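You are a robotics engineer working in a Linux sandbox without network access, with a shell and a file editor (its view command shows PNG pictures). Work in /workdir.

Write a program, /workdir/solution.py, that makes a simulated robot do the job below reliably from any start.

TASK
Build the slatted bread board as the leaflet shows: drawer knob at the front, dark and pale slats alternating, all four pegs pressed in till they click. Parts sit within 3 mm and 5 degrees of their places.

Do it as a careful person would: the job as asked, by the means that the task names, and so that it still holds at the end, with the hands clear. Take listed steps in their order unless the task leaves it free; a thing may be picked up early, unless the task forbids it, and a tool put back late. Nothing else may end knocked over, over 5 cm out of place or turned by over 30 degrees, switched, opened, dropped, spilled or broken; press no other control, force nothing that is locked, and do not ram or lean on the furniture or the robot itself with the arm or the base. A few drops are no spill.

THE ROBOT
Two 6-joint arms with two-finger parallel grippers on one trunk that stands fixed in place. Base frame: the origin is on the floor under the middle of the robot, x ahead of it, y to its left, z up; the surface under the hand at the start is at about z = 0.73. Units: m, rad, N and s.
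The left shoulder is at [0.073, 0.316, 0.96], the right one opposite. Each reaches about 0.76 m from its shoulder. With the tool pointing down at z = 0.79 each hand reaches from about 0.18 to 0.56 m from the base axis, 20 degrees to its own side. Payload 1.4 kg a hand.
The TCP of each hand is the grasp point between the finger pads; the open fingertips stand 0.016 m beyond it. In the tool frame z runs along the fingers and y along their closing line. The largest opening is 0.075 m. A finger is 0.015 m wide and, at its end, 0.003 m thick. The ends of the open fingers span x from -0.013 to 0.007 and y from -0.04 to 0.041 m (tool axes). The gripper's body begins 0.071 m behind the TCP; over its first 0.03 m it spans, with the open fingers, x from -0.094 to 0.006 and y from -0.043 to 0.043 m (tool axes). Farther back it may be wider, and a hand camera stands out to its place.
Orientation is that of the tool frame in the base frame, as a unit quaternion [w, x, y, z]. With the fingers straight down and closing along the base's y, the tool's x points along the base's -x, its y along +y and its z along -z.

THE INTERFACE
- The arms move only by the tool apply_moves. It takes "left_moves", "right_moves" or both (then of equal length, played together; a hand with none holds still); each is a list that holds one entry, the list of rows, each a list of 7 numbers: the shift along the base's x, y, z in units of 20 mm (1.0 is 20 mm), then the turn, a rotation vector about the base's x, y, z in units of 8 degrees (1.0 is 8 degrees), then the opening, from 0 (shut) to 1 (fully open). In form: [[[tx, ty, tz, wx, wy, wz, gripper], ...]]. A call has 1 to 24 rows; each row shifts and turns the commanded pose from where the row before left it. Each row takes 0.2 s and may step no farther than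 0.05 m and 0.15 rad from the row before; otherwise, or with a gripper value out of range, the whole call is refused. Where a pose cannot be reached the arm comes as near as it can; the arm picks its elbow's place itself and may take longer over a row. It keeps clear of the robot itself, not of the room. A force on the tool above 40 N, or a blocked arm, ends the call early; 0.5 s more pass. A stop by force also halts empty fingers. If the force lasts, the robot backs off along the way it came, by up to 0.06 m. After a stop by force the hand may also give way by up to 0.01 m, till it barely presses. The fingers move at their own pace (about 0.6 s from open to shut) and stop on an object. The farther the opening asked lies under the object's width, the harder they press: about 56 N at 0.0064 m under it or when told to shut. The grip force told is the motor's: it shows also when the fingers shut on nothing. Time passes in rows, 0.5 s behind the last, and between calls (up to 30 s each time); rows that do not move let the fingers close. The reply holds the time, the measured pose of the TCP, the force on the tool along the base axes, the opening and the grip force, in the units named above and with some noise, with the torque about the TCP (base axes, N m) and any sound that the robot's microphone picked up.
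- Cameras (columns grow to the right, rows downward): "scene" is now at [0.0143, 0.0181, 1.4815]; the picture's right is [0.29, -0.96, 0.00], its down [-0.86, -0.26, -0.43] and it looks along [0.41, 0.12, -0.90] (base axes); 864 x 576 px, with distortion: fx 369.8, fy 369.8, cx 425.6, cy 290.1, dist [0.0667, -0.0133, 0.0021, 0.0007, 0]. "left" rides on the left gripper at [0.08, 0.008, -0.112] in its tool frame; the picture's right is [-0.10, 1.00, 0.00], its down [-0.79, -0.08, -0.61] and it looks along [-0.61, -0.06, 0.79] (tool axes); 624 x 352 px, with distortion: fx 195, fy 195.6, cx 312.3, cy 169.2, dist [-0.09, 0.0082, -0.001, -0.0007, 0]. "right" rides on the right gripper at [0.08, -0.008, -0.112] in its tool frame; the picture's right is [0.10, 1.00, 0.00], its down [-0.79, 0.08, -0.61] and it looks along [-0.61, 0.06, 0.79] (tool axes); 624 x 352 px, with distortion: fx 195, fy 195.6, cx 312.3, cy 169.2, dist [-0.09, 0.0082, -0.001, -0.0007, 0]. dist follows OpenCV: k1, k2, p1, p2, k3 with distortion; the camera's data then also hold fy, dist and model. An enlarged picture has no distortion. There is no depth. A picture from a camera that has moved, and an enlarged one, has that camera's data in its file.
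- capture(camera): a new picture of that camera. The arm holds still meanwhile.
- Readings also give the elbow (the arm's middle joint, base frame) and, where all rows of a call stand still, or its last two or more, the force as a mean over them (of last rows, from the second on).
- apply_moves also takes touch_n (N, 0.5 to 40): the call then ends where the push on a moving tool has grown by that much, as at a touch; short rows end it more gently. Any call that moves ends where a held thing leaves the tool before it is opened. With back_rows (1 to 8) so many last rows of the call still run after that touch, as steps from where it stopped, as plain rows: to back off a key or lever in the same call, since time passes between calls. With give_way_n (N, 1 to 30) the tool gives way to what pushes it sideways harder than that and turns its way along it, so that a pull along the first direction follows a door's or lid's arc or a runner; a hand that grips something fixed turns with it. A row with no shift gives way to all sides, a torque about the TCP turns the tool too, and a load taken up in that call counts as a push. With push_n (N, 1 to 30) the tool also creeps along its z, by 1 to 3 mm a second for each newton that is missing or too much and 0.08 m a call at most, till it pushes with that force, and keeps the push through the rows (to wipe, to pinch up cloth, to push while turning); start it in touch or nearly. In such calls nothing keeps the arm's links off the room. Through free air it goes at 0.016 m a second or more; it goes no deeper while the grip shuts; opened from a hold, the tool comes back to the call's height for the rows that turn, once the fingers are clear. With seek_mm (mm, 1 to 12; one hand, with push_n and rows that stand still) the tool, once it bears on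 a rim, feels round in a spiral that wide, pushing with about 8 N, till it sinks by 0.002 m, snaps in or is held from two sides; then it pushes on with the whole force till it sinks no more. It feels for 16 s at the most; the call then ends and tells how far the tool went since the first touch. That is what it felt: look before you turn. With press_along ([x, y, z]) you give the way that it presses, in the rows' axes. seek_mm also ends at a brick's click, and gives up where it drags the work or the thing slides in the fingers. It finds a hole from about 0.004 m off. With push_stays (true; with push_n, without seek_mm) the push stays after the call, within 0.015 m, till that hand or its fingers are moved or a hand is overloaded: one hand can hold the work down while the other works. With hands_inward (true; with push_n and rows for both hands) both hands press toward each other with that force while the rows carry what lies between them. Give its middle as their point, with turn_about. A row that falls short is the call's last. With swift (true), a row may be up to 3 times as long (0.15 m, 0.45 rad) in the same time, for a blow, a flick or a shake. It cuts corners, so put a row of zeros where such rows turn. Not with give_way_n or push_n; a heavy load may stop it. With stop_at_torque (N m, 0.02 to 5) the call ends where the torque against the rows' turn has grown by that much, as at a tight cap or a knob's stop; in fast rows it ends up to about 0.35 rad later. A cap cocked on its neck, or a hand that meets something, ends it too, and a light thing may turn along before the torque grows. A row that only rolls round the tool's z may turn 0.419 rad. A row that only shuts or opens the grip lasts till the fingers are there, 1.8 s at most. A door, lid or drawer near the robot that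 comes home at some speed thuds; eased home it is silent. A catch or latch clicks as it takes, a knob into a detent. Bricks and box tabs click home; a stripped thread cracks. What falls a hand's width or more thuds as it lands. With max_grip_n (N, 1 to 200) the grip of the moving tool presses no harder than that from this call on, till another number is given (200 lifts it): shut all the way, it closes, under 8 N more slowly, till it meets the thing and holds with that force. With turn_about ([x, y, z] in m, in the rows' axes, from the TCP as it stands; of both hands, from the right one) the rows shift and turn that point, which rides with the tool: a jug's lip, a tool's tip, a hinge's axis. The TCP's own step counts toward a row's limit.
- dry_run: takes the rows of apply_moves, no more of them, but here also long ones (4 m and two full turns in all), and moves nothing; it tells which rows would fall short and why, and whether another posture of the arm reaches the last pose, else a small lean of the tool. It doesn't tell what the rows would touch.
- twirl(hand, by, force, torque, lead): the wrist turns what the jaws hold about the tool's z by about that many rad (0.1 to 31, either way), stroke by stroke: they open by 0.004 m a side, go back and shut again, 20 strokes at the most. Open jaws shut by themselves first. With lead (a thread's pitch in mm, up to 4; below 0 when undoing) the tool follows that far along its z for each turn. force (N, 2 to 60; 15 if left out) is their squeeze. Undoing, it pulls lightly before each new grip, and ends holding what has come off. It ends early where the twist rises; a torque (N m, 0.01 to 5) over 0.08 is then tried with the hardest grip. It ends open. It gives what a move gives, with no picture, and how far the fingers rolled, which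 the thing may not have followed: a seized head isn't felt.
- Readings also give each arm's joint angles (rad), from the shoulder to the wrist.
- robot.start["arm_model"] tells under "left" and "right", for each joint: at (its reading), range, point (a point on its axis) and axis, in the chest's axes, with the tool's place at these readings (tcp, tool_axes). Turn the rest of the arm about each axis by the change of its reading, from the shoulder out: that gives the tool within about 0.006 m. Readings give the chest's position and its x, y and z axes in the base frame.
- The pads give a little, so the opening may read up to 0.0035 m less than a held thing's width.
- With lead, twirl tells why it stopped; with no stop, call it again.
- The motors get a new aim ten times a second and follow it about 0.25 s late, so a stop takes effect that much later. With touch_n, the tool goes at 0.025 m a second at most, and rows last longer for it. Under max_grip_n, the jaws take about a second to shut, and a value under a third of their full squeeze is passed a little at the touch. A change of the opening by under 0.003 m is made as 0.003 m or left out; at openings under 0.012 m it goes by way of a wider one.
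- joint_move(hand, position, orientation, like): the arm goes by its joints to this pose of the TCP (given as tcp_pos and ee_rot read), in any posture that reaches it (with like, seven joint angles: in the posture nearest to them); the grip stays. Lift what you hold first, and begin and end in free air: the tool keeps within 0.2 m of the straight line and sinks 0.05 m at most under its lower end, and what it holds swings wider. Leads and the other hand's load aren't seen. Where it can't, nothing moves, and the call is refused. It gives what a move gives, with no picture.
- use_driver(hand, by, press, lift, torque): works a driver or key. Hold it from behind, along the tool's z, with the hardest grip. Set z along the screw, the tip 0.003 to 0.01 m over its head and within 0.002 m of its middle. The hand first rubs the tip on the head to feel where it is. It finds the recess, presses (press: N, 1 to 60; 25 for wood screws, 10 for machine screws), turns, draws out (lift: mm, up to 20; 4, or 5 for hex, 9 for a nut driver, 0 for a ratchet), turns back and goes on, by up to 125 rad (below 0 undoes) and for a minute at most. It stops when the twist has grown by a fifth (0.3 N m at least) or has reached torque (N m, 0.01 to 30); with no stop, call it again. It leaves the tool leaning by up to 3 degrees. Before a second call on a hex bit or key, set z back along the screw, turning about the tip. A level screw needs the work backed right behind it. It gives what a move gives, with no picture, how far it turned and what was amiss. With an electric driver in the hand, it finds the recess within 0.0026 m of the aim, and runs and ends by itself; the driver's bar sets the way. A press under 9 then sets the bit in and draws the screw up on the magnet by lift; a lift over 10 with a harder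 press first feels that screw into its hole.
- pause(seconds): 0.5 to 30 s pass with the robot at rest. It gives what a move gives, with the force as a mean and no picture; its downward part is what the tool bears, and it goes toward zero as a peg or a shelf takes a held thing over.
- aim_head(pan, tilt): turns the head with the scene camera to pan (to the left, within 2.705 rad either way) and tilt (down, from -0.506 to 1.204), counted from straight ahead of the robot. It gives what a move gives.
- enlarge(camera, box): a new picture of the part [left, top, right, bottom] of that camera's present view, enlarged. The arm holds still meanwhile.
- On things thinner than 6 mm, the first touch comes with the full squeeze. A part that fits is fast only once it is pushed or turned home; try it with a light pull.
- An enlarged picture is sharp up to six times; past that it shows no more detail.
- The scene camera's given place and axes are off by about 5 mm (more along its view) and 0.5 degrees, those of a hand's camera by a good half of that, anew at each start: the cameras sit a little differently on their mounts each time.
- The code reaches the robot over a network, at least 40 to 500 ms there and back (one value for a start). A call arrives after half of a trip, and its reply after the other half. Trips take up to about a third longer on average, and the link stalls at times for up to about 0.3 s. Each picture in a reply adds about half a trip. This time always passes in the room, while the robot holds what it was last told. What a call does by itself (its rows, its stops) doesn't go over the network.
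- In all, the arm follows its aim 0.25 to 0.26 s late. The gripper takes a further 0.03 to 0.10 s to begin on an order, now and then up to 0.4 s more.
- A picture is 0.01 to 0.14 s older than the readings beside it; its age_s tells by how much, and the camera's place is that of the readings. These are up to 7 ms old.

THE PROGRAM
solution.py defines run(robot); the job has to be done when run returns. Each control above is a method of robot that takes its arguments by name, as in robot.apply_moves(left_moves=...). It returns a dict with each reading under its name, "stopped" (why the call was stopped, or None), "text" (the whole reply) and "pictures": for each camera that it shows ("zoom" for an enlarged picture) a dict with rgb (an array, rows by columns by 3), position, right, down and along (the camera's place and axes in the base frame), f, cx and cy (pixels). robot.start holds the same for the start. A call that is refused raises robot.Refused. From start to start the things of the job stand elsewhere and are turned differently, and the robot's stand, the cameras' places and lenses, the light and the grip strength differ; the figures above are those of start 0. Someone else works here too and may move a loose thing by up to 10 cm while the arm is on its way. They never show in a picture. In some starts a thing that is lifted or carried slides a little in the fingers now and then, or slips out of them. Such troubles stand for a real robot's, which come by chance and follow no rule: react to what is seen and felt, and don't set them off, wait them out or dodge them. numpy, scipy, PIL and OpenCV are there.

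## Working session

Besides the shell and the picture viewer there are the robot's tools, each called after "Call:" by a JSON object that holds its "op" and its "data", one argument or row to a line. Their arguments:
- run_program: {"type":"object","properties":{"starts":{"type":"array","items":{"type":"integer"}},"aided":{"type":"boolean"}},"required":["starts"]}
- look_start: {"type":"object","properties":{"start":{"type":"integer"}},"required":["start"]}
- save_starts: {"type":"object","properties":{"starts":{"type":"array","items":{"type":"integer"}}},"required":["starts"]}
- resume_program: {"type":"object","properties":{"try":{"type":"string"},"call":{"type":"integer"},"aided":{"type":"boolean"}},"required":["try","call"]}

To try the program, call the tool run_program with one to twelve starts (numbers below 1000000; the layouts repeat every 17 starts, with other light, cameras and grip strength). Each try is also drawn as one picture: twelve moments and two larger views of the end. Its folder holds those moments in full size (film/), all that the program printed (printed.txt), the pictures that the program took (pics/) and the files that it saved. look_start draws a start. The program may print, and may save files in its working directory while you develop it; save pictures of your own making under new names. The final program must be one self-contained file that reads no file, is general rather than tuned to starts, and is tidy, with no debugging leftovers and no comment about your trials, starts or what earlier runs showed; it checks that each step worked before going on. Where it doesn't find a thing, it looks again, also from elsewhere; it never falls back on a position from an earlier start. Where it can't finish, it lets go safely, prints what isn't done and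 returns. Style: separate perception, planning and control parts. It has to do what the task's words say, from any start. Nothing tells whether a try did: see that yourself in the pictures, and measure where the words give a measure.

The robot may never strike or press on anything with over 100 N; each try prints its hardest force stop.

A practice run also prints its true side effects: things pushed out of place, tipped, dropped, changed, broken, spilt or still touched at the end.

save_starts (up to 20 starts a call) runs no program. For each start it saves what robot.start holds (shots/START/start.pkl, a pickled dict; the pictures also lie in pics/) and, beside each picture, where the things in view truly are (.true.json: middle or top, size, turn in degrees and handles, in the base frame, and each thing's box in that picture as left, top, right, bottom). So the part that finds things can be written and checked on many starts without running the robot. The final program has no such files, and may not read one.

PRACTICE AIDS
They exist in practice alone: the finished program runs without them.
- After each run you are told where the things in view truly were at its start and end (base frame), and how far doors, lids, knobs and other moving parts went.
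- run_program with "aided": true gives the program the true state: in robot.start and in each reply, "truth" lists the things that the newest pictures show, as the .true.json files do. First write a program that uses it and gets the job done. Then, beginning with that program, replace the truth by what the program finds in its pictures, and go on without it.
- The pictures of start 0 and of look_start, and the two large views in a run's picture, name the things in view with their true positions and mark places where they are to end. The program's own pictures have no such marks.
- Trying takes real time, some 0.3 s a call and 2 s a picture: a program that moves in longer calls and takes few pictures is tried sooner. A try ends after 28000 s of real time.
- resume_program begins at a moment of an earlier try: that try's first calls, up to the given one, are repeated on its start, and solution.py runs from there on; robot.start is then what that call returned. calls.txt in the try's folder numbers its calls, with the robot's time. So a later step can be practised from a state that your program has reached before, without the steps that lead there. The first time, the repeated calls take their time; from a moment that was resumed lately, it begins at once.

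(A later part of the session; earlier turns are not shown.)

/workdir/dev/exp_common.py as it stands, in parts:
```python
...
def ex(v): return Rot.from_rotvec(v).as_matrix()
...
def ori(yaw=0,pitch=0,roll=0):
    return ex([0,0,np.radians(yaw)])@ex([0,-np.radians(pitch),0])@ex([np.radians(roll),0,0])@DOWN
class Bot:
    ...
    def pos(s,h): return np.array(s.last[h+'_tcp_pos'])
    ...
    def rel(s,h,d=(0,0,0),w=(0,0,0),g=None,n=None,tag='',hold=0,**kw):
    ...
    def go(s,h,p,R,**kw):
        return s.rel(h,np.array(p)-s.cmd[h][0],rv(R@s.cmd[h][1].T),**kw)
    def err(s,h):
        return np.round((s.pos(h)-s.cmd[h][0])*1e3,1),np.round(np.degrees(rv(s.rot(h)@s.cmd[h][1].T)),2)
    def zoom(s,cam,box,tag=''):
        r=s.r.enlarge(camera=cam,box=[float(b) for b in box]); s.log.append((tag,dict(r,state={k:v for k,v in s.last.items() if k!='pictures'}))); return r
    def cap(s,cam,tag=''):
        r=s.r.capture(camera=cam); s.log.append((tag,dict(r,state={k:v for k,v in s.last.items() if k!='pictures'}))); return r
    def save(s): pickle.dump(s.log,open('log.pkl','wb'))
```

```bash
cd /workdir; D=$(ls -d runs/* | tail -1); ls $D; cat $D/printed.txt | cut -c1-200
```

```text
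calls.txt
film
film.png
log.pkl
pics
printed.txt
solution.py
(array([ 1. , -0.7,  0.3]), array([-0.34, -0.23, -0.11]))
(array([-0.7,  1. ,  0. ]), array([ 0.  ,  0.34, -0.23]))
t 15.352924585342407
(array([-0.8, -0.8, -0.7]), array([-0.34,  0.11, -0.23]))
(array([-0.7, -1.3,  0.6]), array([-0.34,  0.23, -0.34]))
dict_keys(['stopped', 'text', 'taken', 'pictures'])
(350, 624, 3)
0 [1. 0. 0.] [ 0.6  0.4 -1. ] [-0.34  0.34 -0.23] [-1.0, 0.6, -0.4]
0 [2. 0. 0.] [ 2.7 -0.6 -0.5] [-0.34  0.23 -0.23] [-1.9, 0.0, 0.0]
0 [3. 0. 0.] [ 4.3 -0.2 -1.2] [-0.34  0.23 -0.23] [-1.7, 0.0, 0.0]
0 [4. 0. 0.] [ 4.7  0.  -0.7] [-0.34  0.23 -0.11] [-2.4, -0.3, -0.3]
0 [5. 0. 0.] [ 4.9  0.  -0.6] [-0.46  0.11 -0.11] [-1.1, 0.8, 0.3]
0 [6. 0. 0.] [ 6.   0.3 -0.7] [-0.46  0.11 -0.11] [-2.7, -1.1, 1.0]
0 [5. 0. 0.] [ 5.9  0.4 -0.6] [-0.46  0.11 -0.11] [-2.0, -0.1, 0.7]
0 [4. 0. 0.] [ 4.4  0.7 -1.1] [-0.34  0.34 -0.  ] [3.1, -1.0, -0.5]
0 [3. 0. 0.] [ 3.   0.3 -1.9] [-0.34  0.46 -0.11] [1.3, -0.8, -0.2]
0 [2. 0. 0.] [ 1.7  1.  -1.6] [-0.34  0.46 -0.11] [1.1, -0.4, -0.4]
0 [1. 0. 0.] [ 1.7  0.2 -2. ] [-0.34  0.46 -0.23] [2.2, -1.2, -0.4]
0 [0. 0. 0.] [ 0.3  0.4 -2.3] [-0.34  0.46 -0.23] [1.8, -0.3, 0.1]
0 [-1.  0.  0.] [-1.3  1.1 -1.9] [-0.34  0.46 -0.23] [2.7, 0.3, 0.5]
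0 [-2.  0.  0.] [-2.7  0.9 -2.2] [-0.34  0.46 -0.23] [1.4, -0.7, 0.8]
0 [-3.  0.  0.] [-3.   1.1 -1.6] [-0.34  0.46 -0.23] [2.0, -0.8, 0.0]
0 [-4.  0.  0.] [-3.7  1.1 -1.1] [-0.34  0.34 -0.23] [1.0, 0.1, -0.3]
0 [-5.  0.  0.] [-4.5  1.1 -1.4] [-0.34  0.34 -0.23] [1.8, -0.3, -0.2]
0 [-6.  0.  0.] [-6.3  1.  -1.3] [-0.34  0.46 -0.34] [1.0, 0.0, -1.0]
0 [-5.  0.  0.] [-5.   1.2 -0.9] [-0.34  0.46 -0.34] [-1.0, 0.3, 0.0]
0 [-4.  0.  0.] [-3.6  1.1 -0.5] [-0.34  0.23 -0.23] [-2.9, -0.3, 0.5]
0 [-3.  0.  0.] [-3.5  1.  -0.5] [-0.34  0.23 -0.23] [-1.1, 0.3, 0.9]
0 [-2.  0.  0.] [-1.8  0.5 -0.3] [-0.34  0.11 -0.23] [-2.2, 0.9, -0.5]
0 [-1.  0.  0.] [-0.8  0.6  0.1] [-0.34  0.11 -0.23] [-1.9, 0.9, 0.0]
0 [0. 0. 0.] [ 0.1  0.5 -0.8] [-0.34  0.11 -0.23] [-2.0, 0.6, -0.6]
1 [0. 1. 0.] [0.2 1.  0.5] [-0.34  0.11 -0.11] [-0.1, -0.7, 0.0]
1 [0. 2. 0.] [0.3 2.3 0.3] [-0.46  0.11 -0.  ] [-0.4, 0.7, 0.0]
1 [0. 3. 0.] [0.2 2.3 0.3] [-0.46  0.11 -0.  ] [0.7, -0.6, 0.2]
1 [0. 4. 0.] [-0.3  4.2 -0.8] [-0.34  0.34 -0.  ] [-1.6, -0.2, 0.0]
1 [0. 5. 0.] [-0.5  4.7 -0.8] [-0.34  0.34  0.11] [1.3, -0.8, -0.8]
1 [0. 6. 0.] [-0.7  5.3 -0.9] [-0.34  0.34  0.11] [0.9, 0.0, -0.6]
1 [0. 5. 0.] [-0.7  5.4 -0.9] [-0.34  0.34  0.11] [0.7, 0.1, 0.3]
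1 [0. 4. 0.] [-0.2  4.1 -0.3] [-0.34  0.34 -0.  ] [-0.6, 0.8, 0.2]
1 [0. 3. 0.] [-0.5  3.3 -0.3] [-0.34  0.34 -0.11] [-0.3, -0.7, 0.3]
1 [0. 2. 0.] [-0.3  2.5 -0.1] [-0.46  0.23 -0.11] [-0.4, 0.7, -0.7]
1 [0. 1. 0.] [-0.2  2.6 -0.1] [-0.46  0.23 -0.23] [-0.5, 0.3, 0.3]
1 [0. 0. 0.] [-0.5  1.2  0. ] [-0.46  0.23 -0.23] [-1.4, -0.3, 0.3]
1 [ 0. -1.  0.] [0.1 0.1 0.1] [-0.46  0.11 -0.23] [-2.6, 0.6, 0.0]
1 [ 0. -2.  0.] [ 0.5 -0.8 -0.1] [-0.46  0.11 -0.23] [-2.3, 0.5, -1.2]
1 [ 0. -3.  0.] [ 0.8 -2.  -0.8] [-0.46  0.11 -0.23] [-1.8, 1.0, 0.7]
1 [ 0. -4.  0.] [ 0.4 -3.   0. ] [-0.46  0.11 -0.23] [-1.3, -0.6, 0.5]
1 [ 0. -5.  0.] [ 0.9 -4.4  0.4] [-0.46  0.11 -0.23] [-1.1, 0.8, -0.3]
1 [ 0. -6.  0.] [ 1.4 -4.8  0.7] [-0.46  0.11 -0.23] [-2.4, 0.5, -0.2]
1 [ 0. -5.  0.] [ 1.4 -4.7  0.3] [-0.46  0.11 -0.23] [-1.2, 0.0, -0.4]
1 [ 0. -4.  0.] [ 1.3 -3.9  0.2] [-0.46  0.23 -0.11] [0.6, -0.5, -0.2]
1 [ 0. -3.  0.] [-0.5 -2.4 -0.6] [-0.34  0.34 -0.  ] [0.2, -1.2, -0.2]
1 [ 0. -2.  0.] [-0.5 -2.5 -0.5] [-0.34  0.34 -0.  ] [0.5, -0.8, 0.0]
1 [ 0. -1.  0.] [-0.8 -1.  -1.1] [-0.34  0.46  0.11] [1.0, 0.3, -0.6]
1 [0. 0. 0.] [-0.7  0.1 -0.9] [-0.34  0.46  0.11] [-0.2, 0.5, -0.4]
2 [0. 0. 1.] [ 0.1 -0.4  0.8] [-0.34  0.34 -0.  ] [1.3, -0.4, 0.5]
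2 [0. 0. 2.] [ 0.4 -0.3  1.7] [-0.34  0.34 -0.  ] [-0.8, 0.0, -0.4]
2 [0. 0. 3.] [ 0.7 -0.5  2.8] [-0.23  0.34 -0.  ] [-0.5, -0.6, -1.3]
2 [0. 0. 4.] [ 1.1 -0.5  3.6] [-0.23  0.34 -0.  ] [0.0, -0.1, -1.3]
2 [0. 0. 5.] [ 1.  -0.2  5.3] [-0.23  0.23  0.11] [2.3, -0.5, -0.4]
2 [0. 0. 6.] [ 2.  -0.4  6.3] [-0.23  0.23  0.11] [-1.8, -0.5, 0.4]
2 [0. 0. 5.] [ 0.7 -0.2  5.5] [-0.23  0.34  0.11] [3.4, 0.0, -0.3]
2 [0. 0. 4.] [0.1 0.  5. ] [-0.23  0.46 -0.  ] [1.1, -0.5, -0.3]
2 [0. 0. 3.] [0.1 0.  4.5] [-0.23  0.46 -0.  ] [0.8, 0.6, -0.2]
2 [0. 0. 2.] [ 0.1 -0.2  4.1] [-0.23  0.34 -0.  ] [0.0, -0.7, 0.4]
2 [0. 0. 1.] [0.4 0.  3.4] [-0.23  0.34 -0.  ] [-1.4, -0.6, 0.7]
2 [0. 0. 0.] [0.7 0.  2.2] [-0.23  0.34  0.11] [-0.3, -0.7, 0.0]
2 [ 0.  0. -1.] [ 0.7 -0.3  1.2] [-0.23  0.34  0.11] [0.2, 0.1, 1.4]
2 [ 0.  0. -2.] [ 0.   0.  -0.5] [-0.34  0.46 -0.  ] [-3.5, 0.3, 0.2]
2 [ 0.  0. -3.] [ 0.1 -0.1 -1.5] [-0.34  0.34 -0.  ] [0.4, 0.1, 1.3]
2 [ 0.  0. -4.] [ 0.2  0.  -2.2] [-0.34  0.34 -0.  ] [0.2, -0.7, 0.5]
2 [ 0.  0. -5.] [-0.8 -0.2 -3.7] [-0.34  0.34 -0.  ] [0.6, -0.4, 0.6]
2 [ 0.  0. -6.] [ 0.  -0.5 -5. ] [-0.34  0.23 -0.  ] [3.8, -2.0, 0.6]
2 [ 0.  0. -5.] [ 0.  -0.1 -5.1] [-0.34  0.23 -0.  ] [0.2, 0.0, -1.1]
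2 [ 0.  0. -4.] [ 1.   0.2 -3.5] [-0.46 -0.    0.11] [-1.0, -0.2, -0.5]
2 [ 0.  0. -3.] [ 0.9  0.  -3.2] [-0.46 -0.   -0.  ] [1.9, -0.4, -0.7]
2 [ 0.  0. -2.] [ 0.4  0.1 -2.3] [-0.46  0.11 -0.  ] [-0.7, 0.8, -0.6]
2 [ 0.  0. -1.] [ 0.2  0.2 -0.9] [-0.46 -0.   -0.  ] [-0.1, 0.8, -0.2]
2 [0. 0. 0.] [ 0.6 -0.1 -0.5] [-0.46 -0.   -0.  ] [-0.2, -0.3, -0.3]
t 102.15153741836548
0 [0.5 0.  0. ] [ 0.92 -0.11  0.  ] [-1.1  0.6 -1.6]
0 [1. 0. 0.] [ 1.26 -0.12 -0.11] [-0.1  0.4 -0.9]
0 [ 1.5 -0.   0. ] [ 1.49 -0.23 -0.23] [ 0.7  0.  -0.8]
0 [ 2. -0.  0.] [2.18 0.   0.23] [ 0.   0.1 -0.5]
0 [ 1.5 -0.   0. ] [2.18 0.   0.23] [-0.3  0.5 -0.6]
0 [1. 0. 0.] [1.83 0.   0.46] [-0.6  1.2 -1.3]
0 [0.5 0.  0. ] [1.26 0.   0.11] [-1.2  1.5 -1.1]
0 [ 0. -0.  0.] [0.92 0.   0.34] [-1.2  1.1 -0.8]
0 [-0.5 -0.  -0. ] [0.23 0.   0.  ] [-1.2  1.1 -0.6]
0 [-1. -0. -0.] [-0.23  0.    0.11] [-0.2  0.9 -0.3]
0 [-1.5 -0.  -0. ] [-0.46 -0.11  0.23] [-0.4  1.2 -0.8]
0 [-2. -0. -0.] [-1.26  0.    0.34] [-0.6  1.  -0.6]
0 [-1.5 -0.  -0. ] [-1.26  0.12  0.34] [-0.9  1.1 -0.8]
0 [-1. -0. -0.] [-0.57 -0.11  0.  ] [-0.6  0.2 -0.6]
0 [-0.5 -0.  -0. ] [-0.23  0.    0.  ] [-0.2  1.1 -0.3]
0 [-0. -0.  0.] [ 0.   -0.   -0.11] [ 0.1  0.4 -1. ]
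1 [-0.   0.5 -0. ] [ 0.12  0.46 -0.  ] [-0.9  1.  -0.6]
1 [-0.  1. -0.] [ 0.23  1.03 -0.  ] [-0.4  0.5 -0.4]
1 [-0.   1.5 -0. ] [ 0.23  1.03 -0.  ] [-0.2  0.2 -0.4]
1 [-0.  2. -0.] [ 0.35  1.37 -0.12] [-0.4  0.  -0.1]
1 [-0.   1.5 -0. ] [ 0.35  1.37 -0.12] [-0.4  0.  -0.1]
1 [-0.  1. -0.] [ 0.34  1.14 -0.23] [-0.9 -0.3 -1.5]
1 [-0.   0.5 -0. ] [0.46 0.69 0.23] [-1.   0.1 -0.9]
1 [-0.  0.  0.] [0.46 0.46 0.11] [-1.8  0.5 -1. ]
1 [-0.  -0.5  0. ] [ 0.69 -0.23  0.  ] [-1.5  0.4 -0.6]
1 [-0. -1.  0.] [ 0.57 -0.92  0.  ] [-0.8  0.6 -1.4]
1 [-0.  -1.5  0. ] [ 0.57 -1.03  0.  ] [-0.8  0.6 -1.1]
1 [-0. -2.  0.] [ 0.34 -1.95  0.01] [-0.9  0.8 -0.3]
1 [-0.  -1.5  0. ] [ 0.23 -1.95  0.12] [-0.1  0.8  0.1]
1 [-0. -1.  0.] [ 0.46 -1.38  0.01] [ 0.1  0.5 -0.8]
1 [-0.  -0.5  0. ] [ 0.57 -0.69  0.  ] [-0.2  0.4 -0.5]
1 [-0. -0.  0.] [ 0.46 -0.46  0.  ] [0.7 0.1 0. ]
2 [ 0.  -0.   0.5] [-0.12  0.23  0.34] [-0.1  1.  -0.4]
2 [ 0. -0.  1.] [-0.    0.23  0.92] [-0.5  0.9 -1.2]
2 [ 0.  -0.   1.5] [-0.12  0.23  1.49] [-0.2  0.9 -0.4]
2 [ 0. -0.  2.] [-0.01  0.11  1.72] [ 0.   0.4 -0.1]
2 [ 0.  -0.   1.5] [-0.01  0.11  1.72] [-0.1  0.4 -0.2]
2 [ 0. -0.  1.] [-0.    0.11  1.15] [-0.2  0.  -0.4]
2 [ 0.  -0.   0.5] [-0.    0.11  0.92] [-0.3 -0.2 -0.4]
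2 [0. 0. 0.] [-0.    0.23  0.57] [-0.9  0.1 -0.7]
2 [-0.   0.  -0.5] [ 0.    0.11 -0.11] [ 0.2  0.7 -0.4]
2 [-0.  0. -1.] [-0.11  0.   -0.34] [ 0.4  0.5 -0.6]
2 [-0.   0.  -1.5] [-0.11  0.34 -1.38] [ 0.3  0.9 -0.9]
2 [-0.  0. -2.] [-0.11  0.34 -1.72] [ 0.   0.6 -1.1]
2 [-0.   0.  -1.5] [-0.11  0.46 -1.26] [-0.1  0.7 -1.1]
2 [-0.  0. -1.] [ 0.    0.69 -0.92] [-1.4  0.5 -1.6]
2 [-0.   0.  -0.5] [-0.11  0.57 -0.57] [ 0.   0.2 -0.4]
2 [ 0.  0. -0.] [-0.11  0.46 -0.  ] [-0.5  0.3 -0.7]
t 158.07570242881775
time_s: 107.0
left_tcp_pos: [0.4195, 0.2003, 0.8493]
left_ee_rot: [0.0, 0.001, 1.0, -0.001]
left_wrist_force: [2.0, 0.1, -0.6]
left_torque: [-0.02, -0.03, 0.03]
left_width: 0.075
left_finger_force: 0.0
left_joint angles: [0.243, 0.639, 0.0, 1.506, 0.998, 1.569, 0.239]
left_elbow: [0.2321, 0.2569, 1.1719]
right_tcp_pos: [0.2, -0.2505, 0.9699]
right_ee_rot: [0.001, 0.0, 1.0, -0.002]
right_wrist_force: [-0.8, 0.0, -0.2]
right_torque: [-0.01, 0.01, -0.01]
right_width: 0.075
right_finger_force: 0.1
right_joint angles: [0.265, -0.314, 0.0, 2.128, 1.326, 1.574, 0.265]
right_elbow: [0.0011, -0.3162, 1.2108]
left joints allow a turn about the tool's z of: [2.269, -1.745]
chest position: [-0.0001, -0.0001, 0.96]
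chest axes: [[1.0, 0.0, 0.0], [0.0, 1.0, 0.0], [0.0, 0.0, 1.0]]
head pan, tilt: [0.291, 1.124]
```

```bash
cd /workdir; cat > dev/geo1.py <<'E'
import pickle, numpy as np, cv2
L=pickle.load(open('runs/004_start0/log.pkl','rb'))
Z=[r['pictures']['zoom'] for t,r in L if t=='geo']
def proj(p,X):
    d=X-p['position']; z=d@p['along']
    return np.stack([p['f']*(d@p['right'])/z+p['cx'],p['f']*(d@p['down'])/z+p['cy']],-1)
def ortho(p,c,yaw,hw,hh,z,s=4000):
    a=np.radians(yaw); ux=np.array([np.cos(a),np.sin(a),0]); uy=np.array([-np.sin(a),np.cos(a),0])
    u,v=np.meshgrid(np.arange(-hw*s,hw*s)/s,-np.arange(-hh*s,hh*s)/s)
    X=np.array([c[0],c[1],z])+u[...,None]*ux+v[...,None]*uy
    m=proj(p,X).astype(np.float32)
    im=cv2.remap(p['rgb'],m[...,0],m[...,1],cv2.INTER_CUBIC)[:,:,::-1].copy()
    return im
if __name__=='__main__':
    a=ortho(Z[0],[0.461,0.191],-89,0.12,0.13,0.742)
    b=ortho(Z[1],[0.346,-0.035],-92,0.07,0.13,0.772)
    cv2.imwrite('tmp/a.png',np.hstack([a,b]))
    H=[r['pictures'] for t,r in L if t=='a']
    cv2.imwrite('tmp/b.png',cv2.resize(np.vstack([H[0]['left']['rgb'],H[1]['zoom']['rgb']])[:,:,::-1],None,fx=1.6,fy=1.6,interpolation=cv2.INTER_CUBIC))
    print({k:v for k,v in H[1]['zoom'].items() if k!='rgb'})
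E
python3 dev/geo1.py
```

```text
{'position': array([0.3395, 0.2081, 0.9615]), 'right': array([ 0.1021,  0.9947, -0.0075]), 'down': array([ 0.7904, -0.0766,  0.6079]), 'along': array([ 0.604, -0.068, -0.794]), 'f': 231.9, 'cx': 310.6, 'cy': 250.3, 'age_s': 0.033}
```

View /workdir/tmp/a.png

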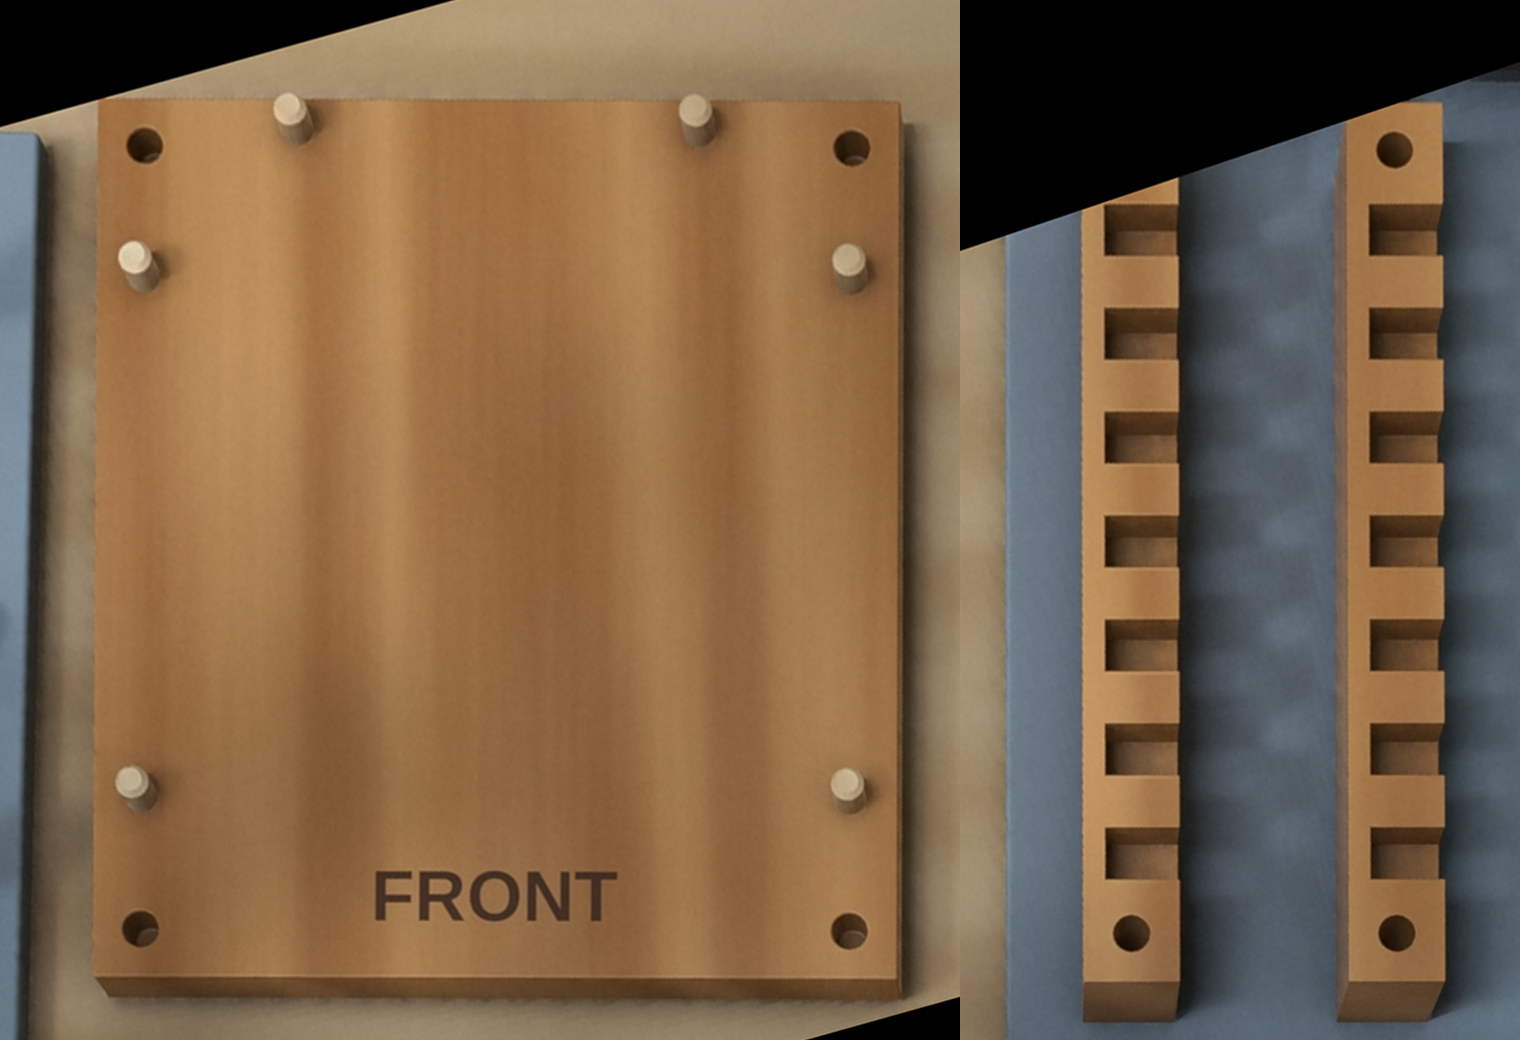

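View /workdir/tmp/b.png

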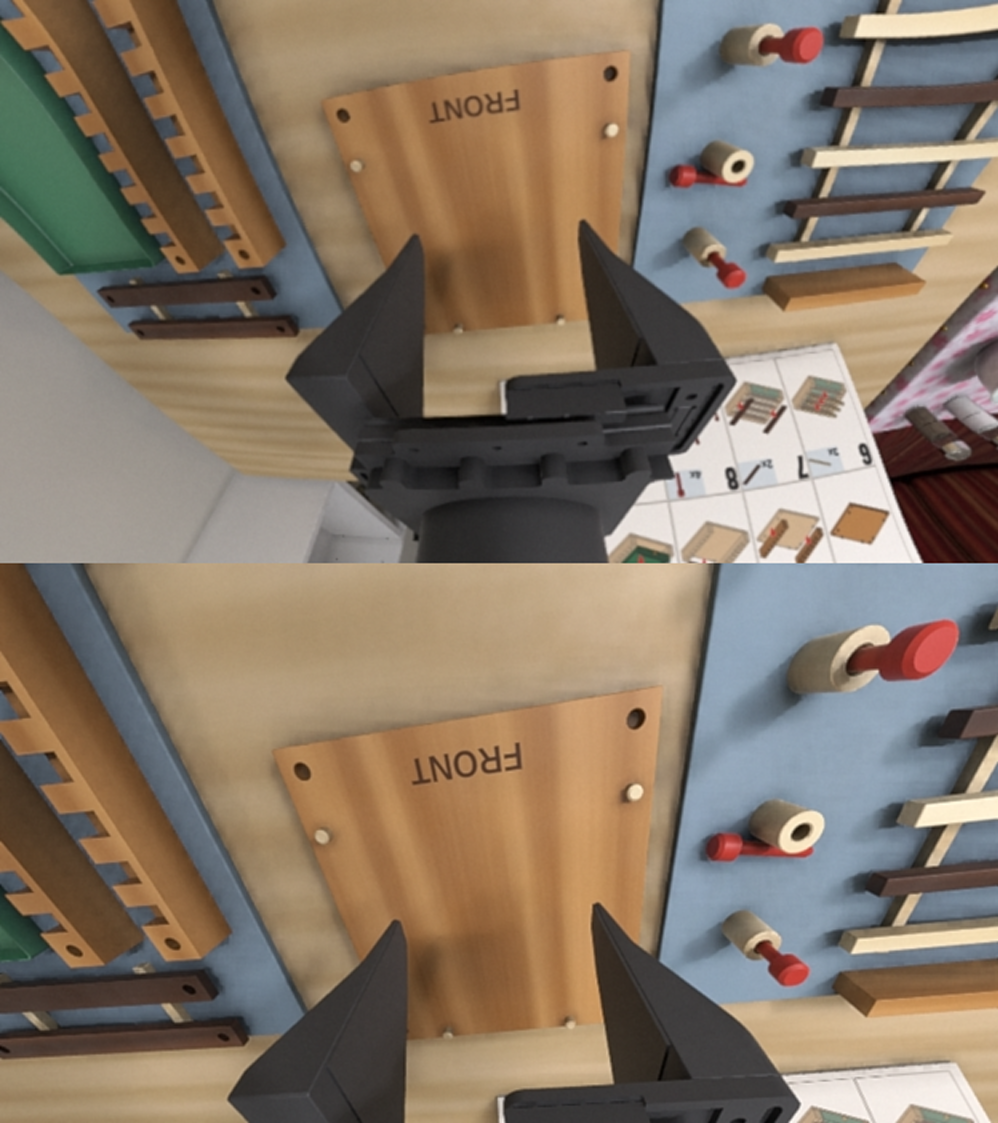

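```bash
cd /workdir; cat dev/exp_common.py > solution.py; cat >> solution.py <<'E'
def project(p,X):
    d=np.array(X)-p['position']; z=d@p['along']
    return np.stack([p['f']*(d@p['right'])/z+p['cx'],p['f']*(d@p['down'])/z+p['cy']],-1)
def run(robot):
    b=Bot(robot); t0=time.time()
    base=[t for t in robot.start['truth'] if t['name'].startswith('bread')][0]
    bx,by,_=base['centre']
    home={'left':[0.16,0.42,0.97],'right':[0.16,-0.30,0.97]}
    for h in home: b.go(h,home[h],ori())
    sc=b.cap('scene','scene')['pictures']['scene']
    for (x0,x1,y0,y1) in [(-0.24,0.14,0.1,0.47),(-0.24,0.14,-0.16,0.16),(-0.24,0.14,-0.48,-0.13)]:
        uv=project(sc,[[bx+x,by+y,0.75] for x in(x0,x1) for y in (y0,y1)])
        b.zoom('scene',[*uv.min(0),*uv.max(0)],'tile')
    print('t',time.time()-t0)
    for h,sg in(('left',1),('right',-1)):
        for (x,y,z,yaw,pit,rol,g) in [(0.40,0.05,0.90,0,0,0,1),(0.42,0.0,0.83,-60,0,0,0.4),(0.45,0.05,0.84,20,30,0,0.16),(0.38,0.28,0.84,90,0,0,0.4),(0.35,0.28,0.84,-80,0,0,0.0),(0.42,0.1,0.85,0,10,-30,0.3)]:
            b.go(h,[x,by+sg*y,z],ori(sg*yaw,pit,sg*rol),g=g)
            b.zoom(h,[60,0,564,283],'cal_'+h)
        b.go(h,home[h],ori(),g=1)
    print('t',time.time()-t0)
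    # push test: shut fingers on the front left dowel and pull
    h='left'; a=np.radians(base['yaw']); p=np.array([bx,by])+ex([0,0,a])[:2,:2]@[-0.088,-0.065]
    b.go(h,[p[0],p[1],0.85],ori(),g=0.5)
    b.go(h,[p[0],p[1],0.775],ori(),g=0.5)
    r=b.rel(h,[0,0,-0.03],touch_n=4,n=6,tag='touch'); print(b.pos(h),b.last[h+'_wrist_force'])
    b.rel(h,[0,0,0.003]); b.zoom(h,[200,80,424,206],'dowel')
    r=b.rel(h,g=0,tag='grip'); print(r[h+'_width'],r[h+'_finger_force'],b.pos(h))
    r=b.rel(h,[-0.07,0,0],n=10,tag='pull'); print(b.err(h),r[h+'_wrist_force'])
    b.rel(h,g=0.5); b.rel(h,[0,0,0.1]); r=b.cap('scene','end'); print(r['truth'][0])
    print('t',time.time()-t0)
    b.save()
E
```

```text
(no output)
```

Call:
{"op": "run_program", "data": {
  "starts": [13,4,11,10],
  "aided": true
}}

```text
start 13: the program ran to its end; ended at 71 s after 44 calls; force stops 0; side effects: none; picture: runs/005_start13/film.png
truly, at the start (base frame, m): bread board base middle [0.544, -0.02, 0.741], turned -82.0 degrees; notched rail middle [0.431, -0.205, 0.755], turned -86.0 degrees; notched rail middle [0.435, -0.271, 0.755], turned -86.0 degrees; back rail middle [0.649, 0.331, 0.755], turned -89.0 degrees; crumb drawer middle [0.444, -0.403, 0.755], turned -86.0 degrees; dark slat middle [0.359, 0.325, 0.752], turned -89.0 degrees; pale slat middle [0.523, 0.329, 0.752], turned -89.0 degrees; dark slat middle [0.4, 0.326, 0.752], turned -89.0 degrees; pale slat middle [0.441, 0.327, 0.752], turned -89.0 degrees; dark slat middle [0.482, 0.328, 0.752], turned -89.0 degrees; pale slat middle [0.605, 0.33, 0.752], turned -89.0 degrees; dark slat middle [0.564, 0.329, 0.752], turned -89.0 degrees; keeper strip middle [0.585, -0.323, 0.75], turned 4.0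 degrees; keeper strip middle [0.635, -0.32, 0.75], turned 4.0 degrees; locking peg middle [0.385, 0.165, 0.769], turned -89.0 degrees; locking peg middle [0.455, 0.167, 0.769], turned -89.0 degrees
truly, at the end (base frame, m): bread board base middle [0.506, -0.016, 0.741], turned -74.0 degrees; notched rail middle [0.431, -0.205, 0.755], turned -86.0 degrees; notched rail middle [0.435, -0.271, 0.755], turned -86.0 degrees; back rail middle [0.649, 0.331, 0.755], turned -89.0 degrees; crumb drawer middle [0.444, -0.403, 0.755], turned -86.0 degrees; dark slat middle [0.359, 0.325, 0.752], turned -89.0 degrees; pale slat middle [0.523, 0.329, 0.752], turned -89.0 degrees; dark slat middle [0.4, 0.326, 0.752], turned -89.0 degrees; pale slat middle [0.441, 0.327, 0.752], turned -89.0 degrees; dark slat middle [0.482, 0.328, 0.752], turned -89.0 degrees; pale slat middle [0.605, 0.33, 0.752], turned -89.0 degrees; dark slat middle [0.564, 0.329, 0.752], turned -89.0 degrees; keeper strip middle [0.585, -0.323, 0.75], turned 4.0 degrees; keeper strip middle [0.635, -0.32, 0.75], turned 4.0 degrees; locking peg middle [0.385, 0.165, 0.769], turned -89.0 degrees; locking peg middle [0.455, 0.167, 0.769], turned -89.0 degrees
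t 15.8387131690979
t 114.30926990509033
STOP touch stopped in row 5 (left hand): the force on the tool changed by as much as was asked; the commanded pose now lies on the row's line, as far along as the tool got
[0.4672 0.0564 0.7623] [0.4, 0.2, -0.1]
0.0073 51.2 [0.4684 0.0572 0.7651]
(array([19.7, -4.6, -1. ]), array([-0.58, -5.04,  0.48])) [6.2, -2.0, 2.4]
{'name': 'bread board base', 'centre': [0.506, -0.016, 0.741], 'size': [0.2, 0.22, 0.022], 'yaw': -74.0, 'tilt': 0, 'foot_top_z': [0.73, 0.752]}
t 149.47913146018982

start 4: the program ran to its end; ended at 83 s after 44 calls; force stops 0; side effects: none; picture: runs/005_start4/film.png
truly, at the start (base frame, m): bread board base middle [0.502, 0.183, 0.741], turned -89.0 degrees; notched rail middle [0.289, 0.087, 0.753], turned 3.0 degrees; notched rail middle [0.401, -0.052, 0.755], turned -91.0 degrees; back rail middle [0.598, 0.52, 0.755], turned -90.0 degrees; crumb drawer middle [0.377, -0.19, 0.755], turned -70.0 degrees; dark slat middle [0.308, 0.52, 0.752], turned -90.0 degrees; pale slat middle [0.478, 0.568, 0.751], turned -95.0 degrees; dark slat middle [0.349, 0.52, 0.752], turned -90.0 degrees; pale slat middle [0.39, 0.52, 0.752], turned -90.0 degrees; dark slat middle [0.431, 0.52, 0.752], turned -90.0 degrees; pale slat middle [0.554, 0.52, 0.752], turned -90.0 degrees; dark slat middle [0.513, 0.52, 0.752], turned -90.0 degrees; keeper strip middle [0.546, -0.117, 0.75], turned -1.0 degrees; keeper strip middle [0.596, -0.118, 0.75], turned -1.0 degrees; locking peg middle [0.33, 0.36, 0.769], turned -90.0 degrees; locking peg middle [0.4, 0.36, 0.769], turned -90.0 degrees
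truly, at the end (base frame, m): bread board base middle [0.457, 0.193, 0.741], turned -80.0 degrees; notched rail middle [0.289, 0.087, 0.753], turned 3.0 degrees; notched rail middle [0.401, -0.052, 0.755], turned -91.0 degrees; back rail middle [0.598, 0.52, 0.755], turned -90.0 degrees; crumb drawer middle [0.377, -0.19, 0.755], turned -70.0 degrees; dark slat middle [0.308, 0.52, 0.752], turned -90.0 degrees; pale slat middle [0.478, 0.568, 0.751], turned -95.0 degrees; dark slat middle [0.349, 0.52, 0.752], turned -90.0 degrees; pale slat middle [0.39, 0.52, 0.752], turned -90.0 degrees; dark slat middle [0.431, 0.52, 0.752], turned -90.0 degrees; pale slat middle [0.554, 0.52, 0.752], turned -90.0 degrees; dark slat middle [0.513, 0.52, 0.752], turned -90.0 degrees; keeper strip middle [0.546, -0.117, 0.75], turned -1.0 degrees; keeper strip middle [0.596, -0.118, 0.75], turned -1.0 degrees; locking peg middle [0.33, 0.36, 0.769], turned -90.0 degrees; locking peg middle [0.4, 0.36, 0.769], turned -90.0 degrees
t 20.20088839530945
t 124.9250373840332
STOP touch stopped in row 6 (left hand): the force on the tool changed by as much as was asked; the commanded pose now lies on the row's line, as far along as the tool got
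[0.4354 0.269  0.759 ] [2.2, 1.1, 3.1]
0.0073 58.6 [0.4355 0.2696 0.7616]
(array([13.1,  0.4, -1.4]), array([ 0.46, -2.98,  0.24])) [3.6, 0.0, 0.8]
{'name': 'bread board base', 'centre': [0.457, 0.193, 0.741], 'size': [0.2, 0.22, 0.022], 'yaw': -80.0, 'tilt': 0, 'foot_top_z': [0.73, 0.752]}
t 161.07983350753784

start 11: the program ran to its end; ended at 72 s after 44 calls; force stops 0; side effects: none; picture: runs/005_start11/film.png
truly, at the start (base frame, m): bread board base middle [0.453, -0.024, 0.741], turned -93.0 degrees; notched rail middle [0.323, -0.205, 0.755], turned -90.0 degrees; notched rail middle [0.323, -0.271, 0.755], turned -90.0 degrees; back rail middle [0.548, 0.32, 0.755], turned -90.0 degrees; crumb drawer middle [0.317, -0.397, 0.755], turned 92.0 degrees; dark slat middle [0.258, 0.32, 0.752], turned -90.0 degrees; pale slat middle [0.422, 0.32, 0.752], turned -90.0 degrees; dark slat middle [0.299, 0.32, 0.752], turned -90.0 degrees; pale slat middle [0.34, 0.32, 0.752], turned -90.0 degrees; dark slat middle [0.381, 0.32, 0.752], turned -90.0 degrees; pale slat middle [0.504, 0.32, 0.752], turned -90.0 degrees; dark slat middle [0.463, 0.32, 0.752], turned -90.0 degrees; keeper strip middle [0.47, -0.332, 0.75], turned 0.0 degrees; keeper strip middle [0.52, -0.332, 0.75], turned 0.0 degrees; locking peg middle [0.28, 0.16, 0.769], turned -90.0 degrees; locking peg middle [0.35, 0.16, 0.769], turned -90.0 degrees
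truly, at the end (base frame, m): bread board base middle [0.417, -0.023, 0.741], turned -84.0 degrees; notched rail middle [0.323, -0.205, 0.755], turned -90.0 degrees; notched rail middle [0.323, -0.271, 0.755], turned -90.0 degrees; back rail middle [0.548, 0.32, 0.755], turned -90.0 degrees; crumb drawer middle [0.317, -0.397, 0.755], turned 92.0 degrees; dark slat middle [0.258, 0.32, 0.752], turned -90.0 degrees; pale slat middle [0.422, 0.32, 0.752], turned -90.0 degrees; dark slat middle [0.299, 0.32, 0.752], turned -90.0 degrees; pale slat middle [0.34, 0.32, 0.752], turned -90.0 degrees; dark slat middle [0.381, 0.32, 0.752], turned -90.0 degrees; pale slat middle [0.504, 0.32, 0.752], turned -90.0 degrees; dark slat middle [0.463, 0.32, 0.752], turned -90.0 degrees; keeper strip middle [0.47, -0.332, 0.75], turned 0.0 degrees; keeper strip middle [0.52, -0.332, 0.75], turned 0.0 degrees; locking peg middle [0.28, 0.16, 0.769], turned -90.0 degrees; locking peg middle [0.35, 0.16, 0.769], turned -90.0 degrees
t 18.044474840164185
t 111.49249410629272
STOP touch stopped in row 6 (left hand): the force on the tool changed by as much as was asked; the commanded pose now lies on the row's line, as far along as the tool got
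[0.3917 0.0666 0.7604] [-0.2, 0.2, 1.4]
0.007 51.2 [0.3918 0.0689 0.7627]
(array([17.5, -3.7, -1.8]), array([-0.34, -4.13,  0.24])) [4.8, -1.3, 2.2]
{'name': 'bread board base', 'centre': [0.417, -0.023, 0.741], 'size': [0.2, 0.22, 0.022], 'yaw': -84.0, 'tilt': 0, 'foot_top_z': [0.73, 0.752]}
t 144.24528646469116

start 10: the program ran to its end; ended at 82 s after 44 calls; force stops 0; side effects: none; picture: runs/005_start10/film.png
truly, at the start (base frame, m): bread board base middle [0.489, 0.031, 0.741], turned -92.0 degrees; notched rail middle [0.378, -0.142, 0.755], turned -90.0 degrees; notched rail middle [0.377, -0.208, 0.755], turned -90.0 degrees; back rail middle [0.598, 0.37, 0.755], turned -90.0 degrees; crumb drawer middle [0.377, -0.34, 0.755], turned -90.0 degrees; dark slat middle [0.308, 0.37, 0.752], turned -90.0 degrees; pale slat middle [0.472, 0.37, 0.752], turned -90.0 degrees; dark slat middle [0.349, 0.37, 0.752], turned -90.0 degrees; pale slat middle [0.39, 0.37, 0.752], turned -90.0 degrees; dark slat middle [0.431, 0.37, 0.752], turned -90.0 degrees; pale slat middle [0.554, 0.37, 0.752], turned -90.0 degrees; dark slat middle [0.513, 0.37, 0.752], turned -90.0 degrees; keeper strip middle [0.523, -0.27, 0.75], turned 0.0 degrees; keeper strip middle [0.573, -0.27, 0.75], turned 0.0 degrees; locking peg middle [0.352, 0.191, 0.744], turned -83.0 degrees; locking peg middle [0.397, 0.195, 0.744], turned -10.0 degrees
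truly, at the end (base frame, m): bread board base middle [0.453, 0.043, 0.741], turned -86.0 degrees; notched rail middle [0.378, -0.142, 0.755], turned -90.0 degrees; notched rail middle [0.377, -0.208, 0.755], turned -90.0 degrees; back rail middle [0.598, 0.37, 0.755], turned -90.0 degrees; crumb drawer middle [0.377, -0.34, 0.755], turned -90.0 degrees; dark slat middle [0.308, 0.37, 0.752], turned -90.0 degrees; pale slat middle [0.472, 0.37, 0.752], turned -90.0 degrees; dark slat middle [0.349, 0.37, 0.752], turned -90.0 degrees; pale slat middle [0.39, 0.37, 0.752], turned -90.0 degrees; dark slat middle [0.431, 0.37, 0.752], turned -90.0 degrees; pale slat middle [0.554, 0.37, 0.752], turned -90.0 degrees; dark slat middle [0.513, 0.37, 0.752], turned -90.0 degrees; keeper strip middle [0.523, -0.27, 0.75], turned 0.0 degrees; keeper strip middle [0.573, -0.27, 0.75], turned 0.0 degrees; locking peg middle [0.352, 0.191, 0.744], turned -83.0 degrees; locking peg middle [0.397, 0.195, 0.744], turned -10.0 degrees
t 20.69282078742981
t 132.7437469959259
STOP touch stopped in row 5 (left hand): the force on the tool changed by as much as was asked; the commanded pose now lies on the row's line, as far along as the tool got
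[0.4266 0.1212 0.7597] [1.6, -2.2, 0.8]
0.007 49.9 [0.4279 0.1192 0.7626]
(array([20. , -5.5,  0.2]), array([-0.79, -4.36,  0.36])) [5.4, -1.5, 4.6]
{'name': 'bread board base', 'centre': [0.453, 0.043, 0.741], 'size': [0.2, 0.22, 0.022], 'yaw': -86.0, 'tilt': 0, 'foot_top_z': [0.73, 0.752]}
t 171.59542965888977
```

```bash
cd /workdir; ls -la --time-style=full-iso runs/*/log.pkl
```

```text
-rw-r--r-- 1 agent agent 14824016 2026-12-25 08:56:41.782093796 +0000 runs/004_start0/log.pkl
-rw-r--r-- 1 agent agent 18967087 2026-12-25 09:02:50.282077247 +0000 runs/005_start10/log.pkl
-rw-r--r-- 1 agent agent 18966931 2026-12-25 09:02:25.166078375 +0000 runs/005_start11/log.pkl
-rw-r--r-- 1 agent agent 18966685 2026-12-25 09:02:28.130078242 +0000 runs/005_start13/log.pkl
-rw-r--r-- 1 agent agent 18968107 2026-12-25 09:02:41.758077630 +0000 runs/005_start4/log.pkl
```

```bash
cd /workdir; cat > dev/geo2.py <<'E'
import sys; sys.path.insert(0,'dev')
from geo1 import *
a=ortho(Z[2],[0.34,-0.2],-92,0.10,0.13,0.772)
b=ortho(Z[2],[0.34,-0.2],-92,0.10,0.13,0.758)
cv2.imwrite('tmp/a.png',np.hstack([a,b]))
L=pickle.load(open('runs/005_start10/log.pkl','rb'))
H=[r['pictures']['zoom']['rgb'][:,:,::-1] for t,r in L if t.startswith('cal')]
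cv2.imwrite('tmp/b.png',np.vstack([np.hstack(H[i:i+3]) for i in range(0,12,3)]))
E
python3 dev/geo2.py
```

```text
(no output)
```

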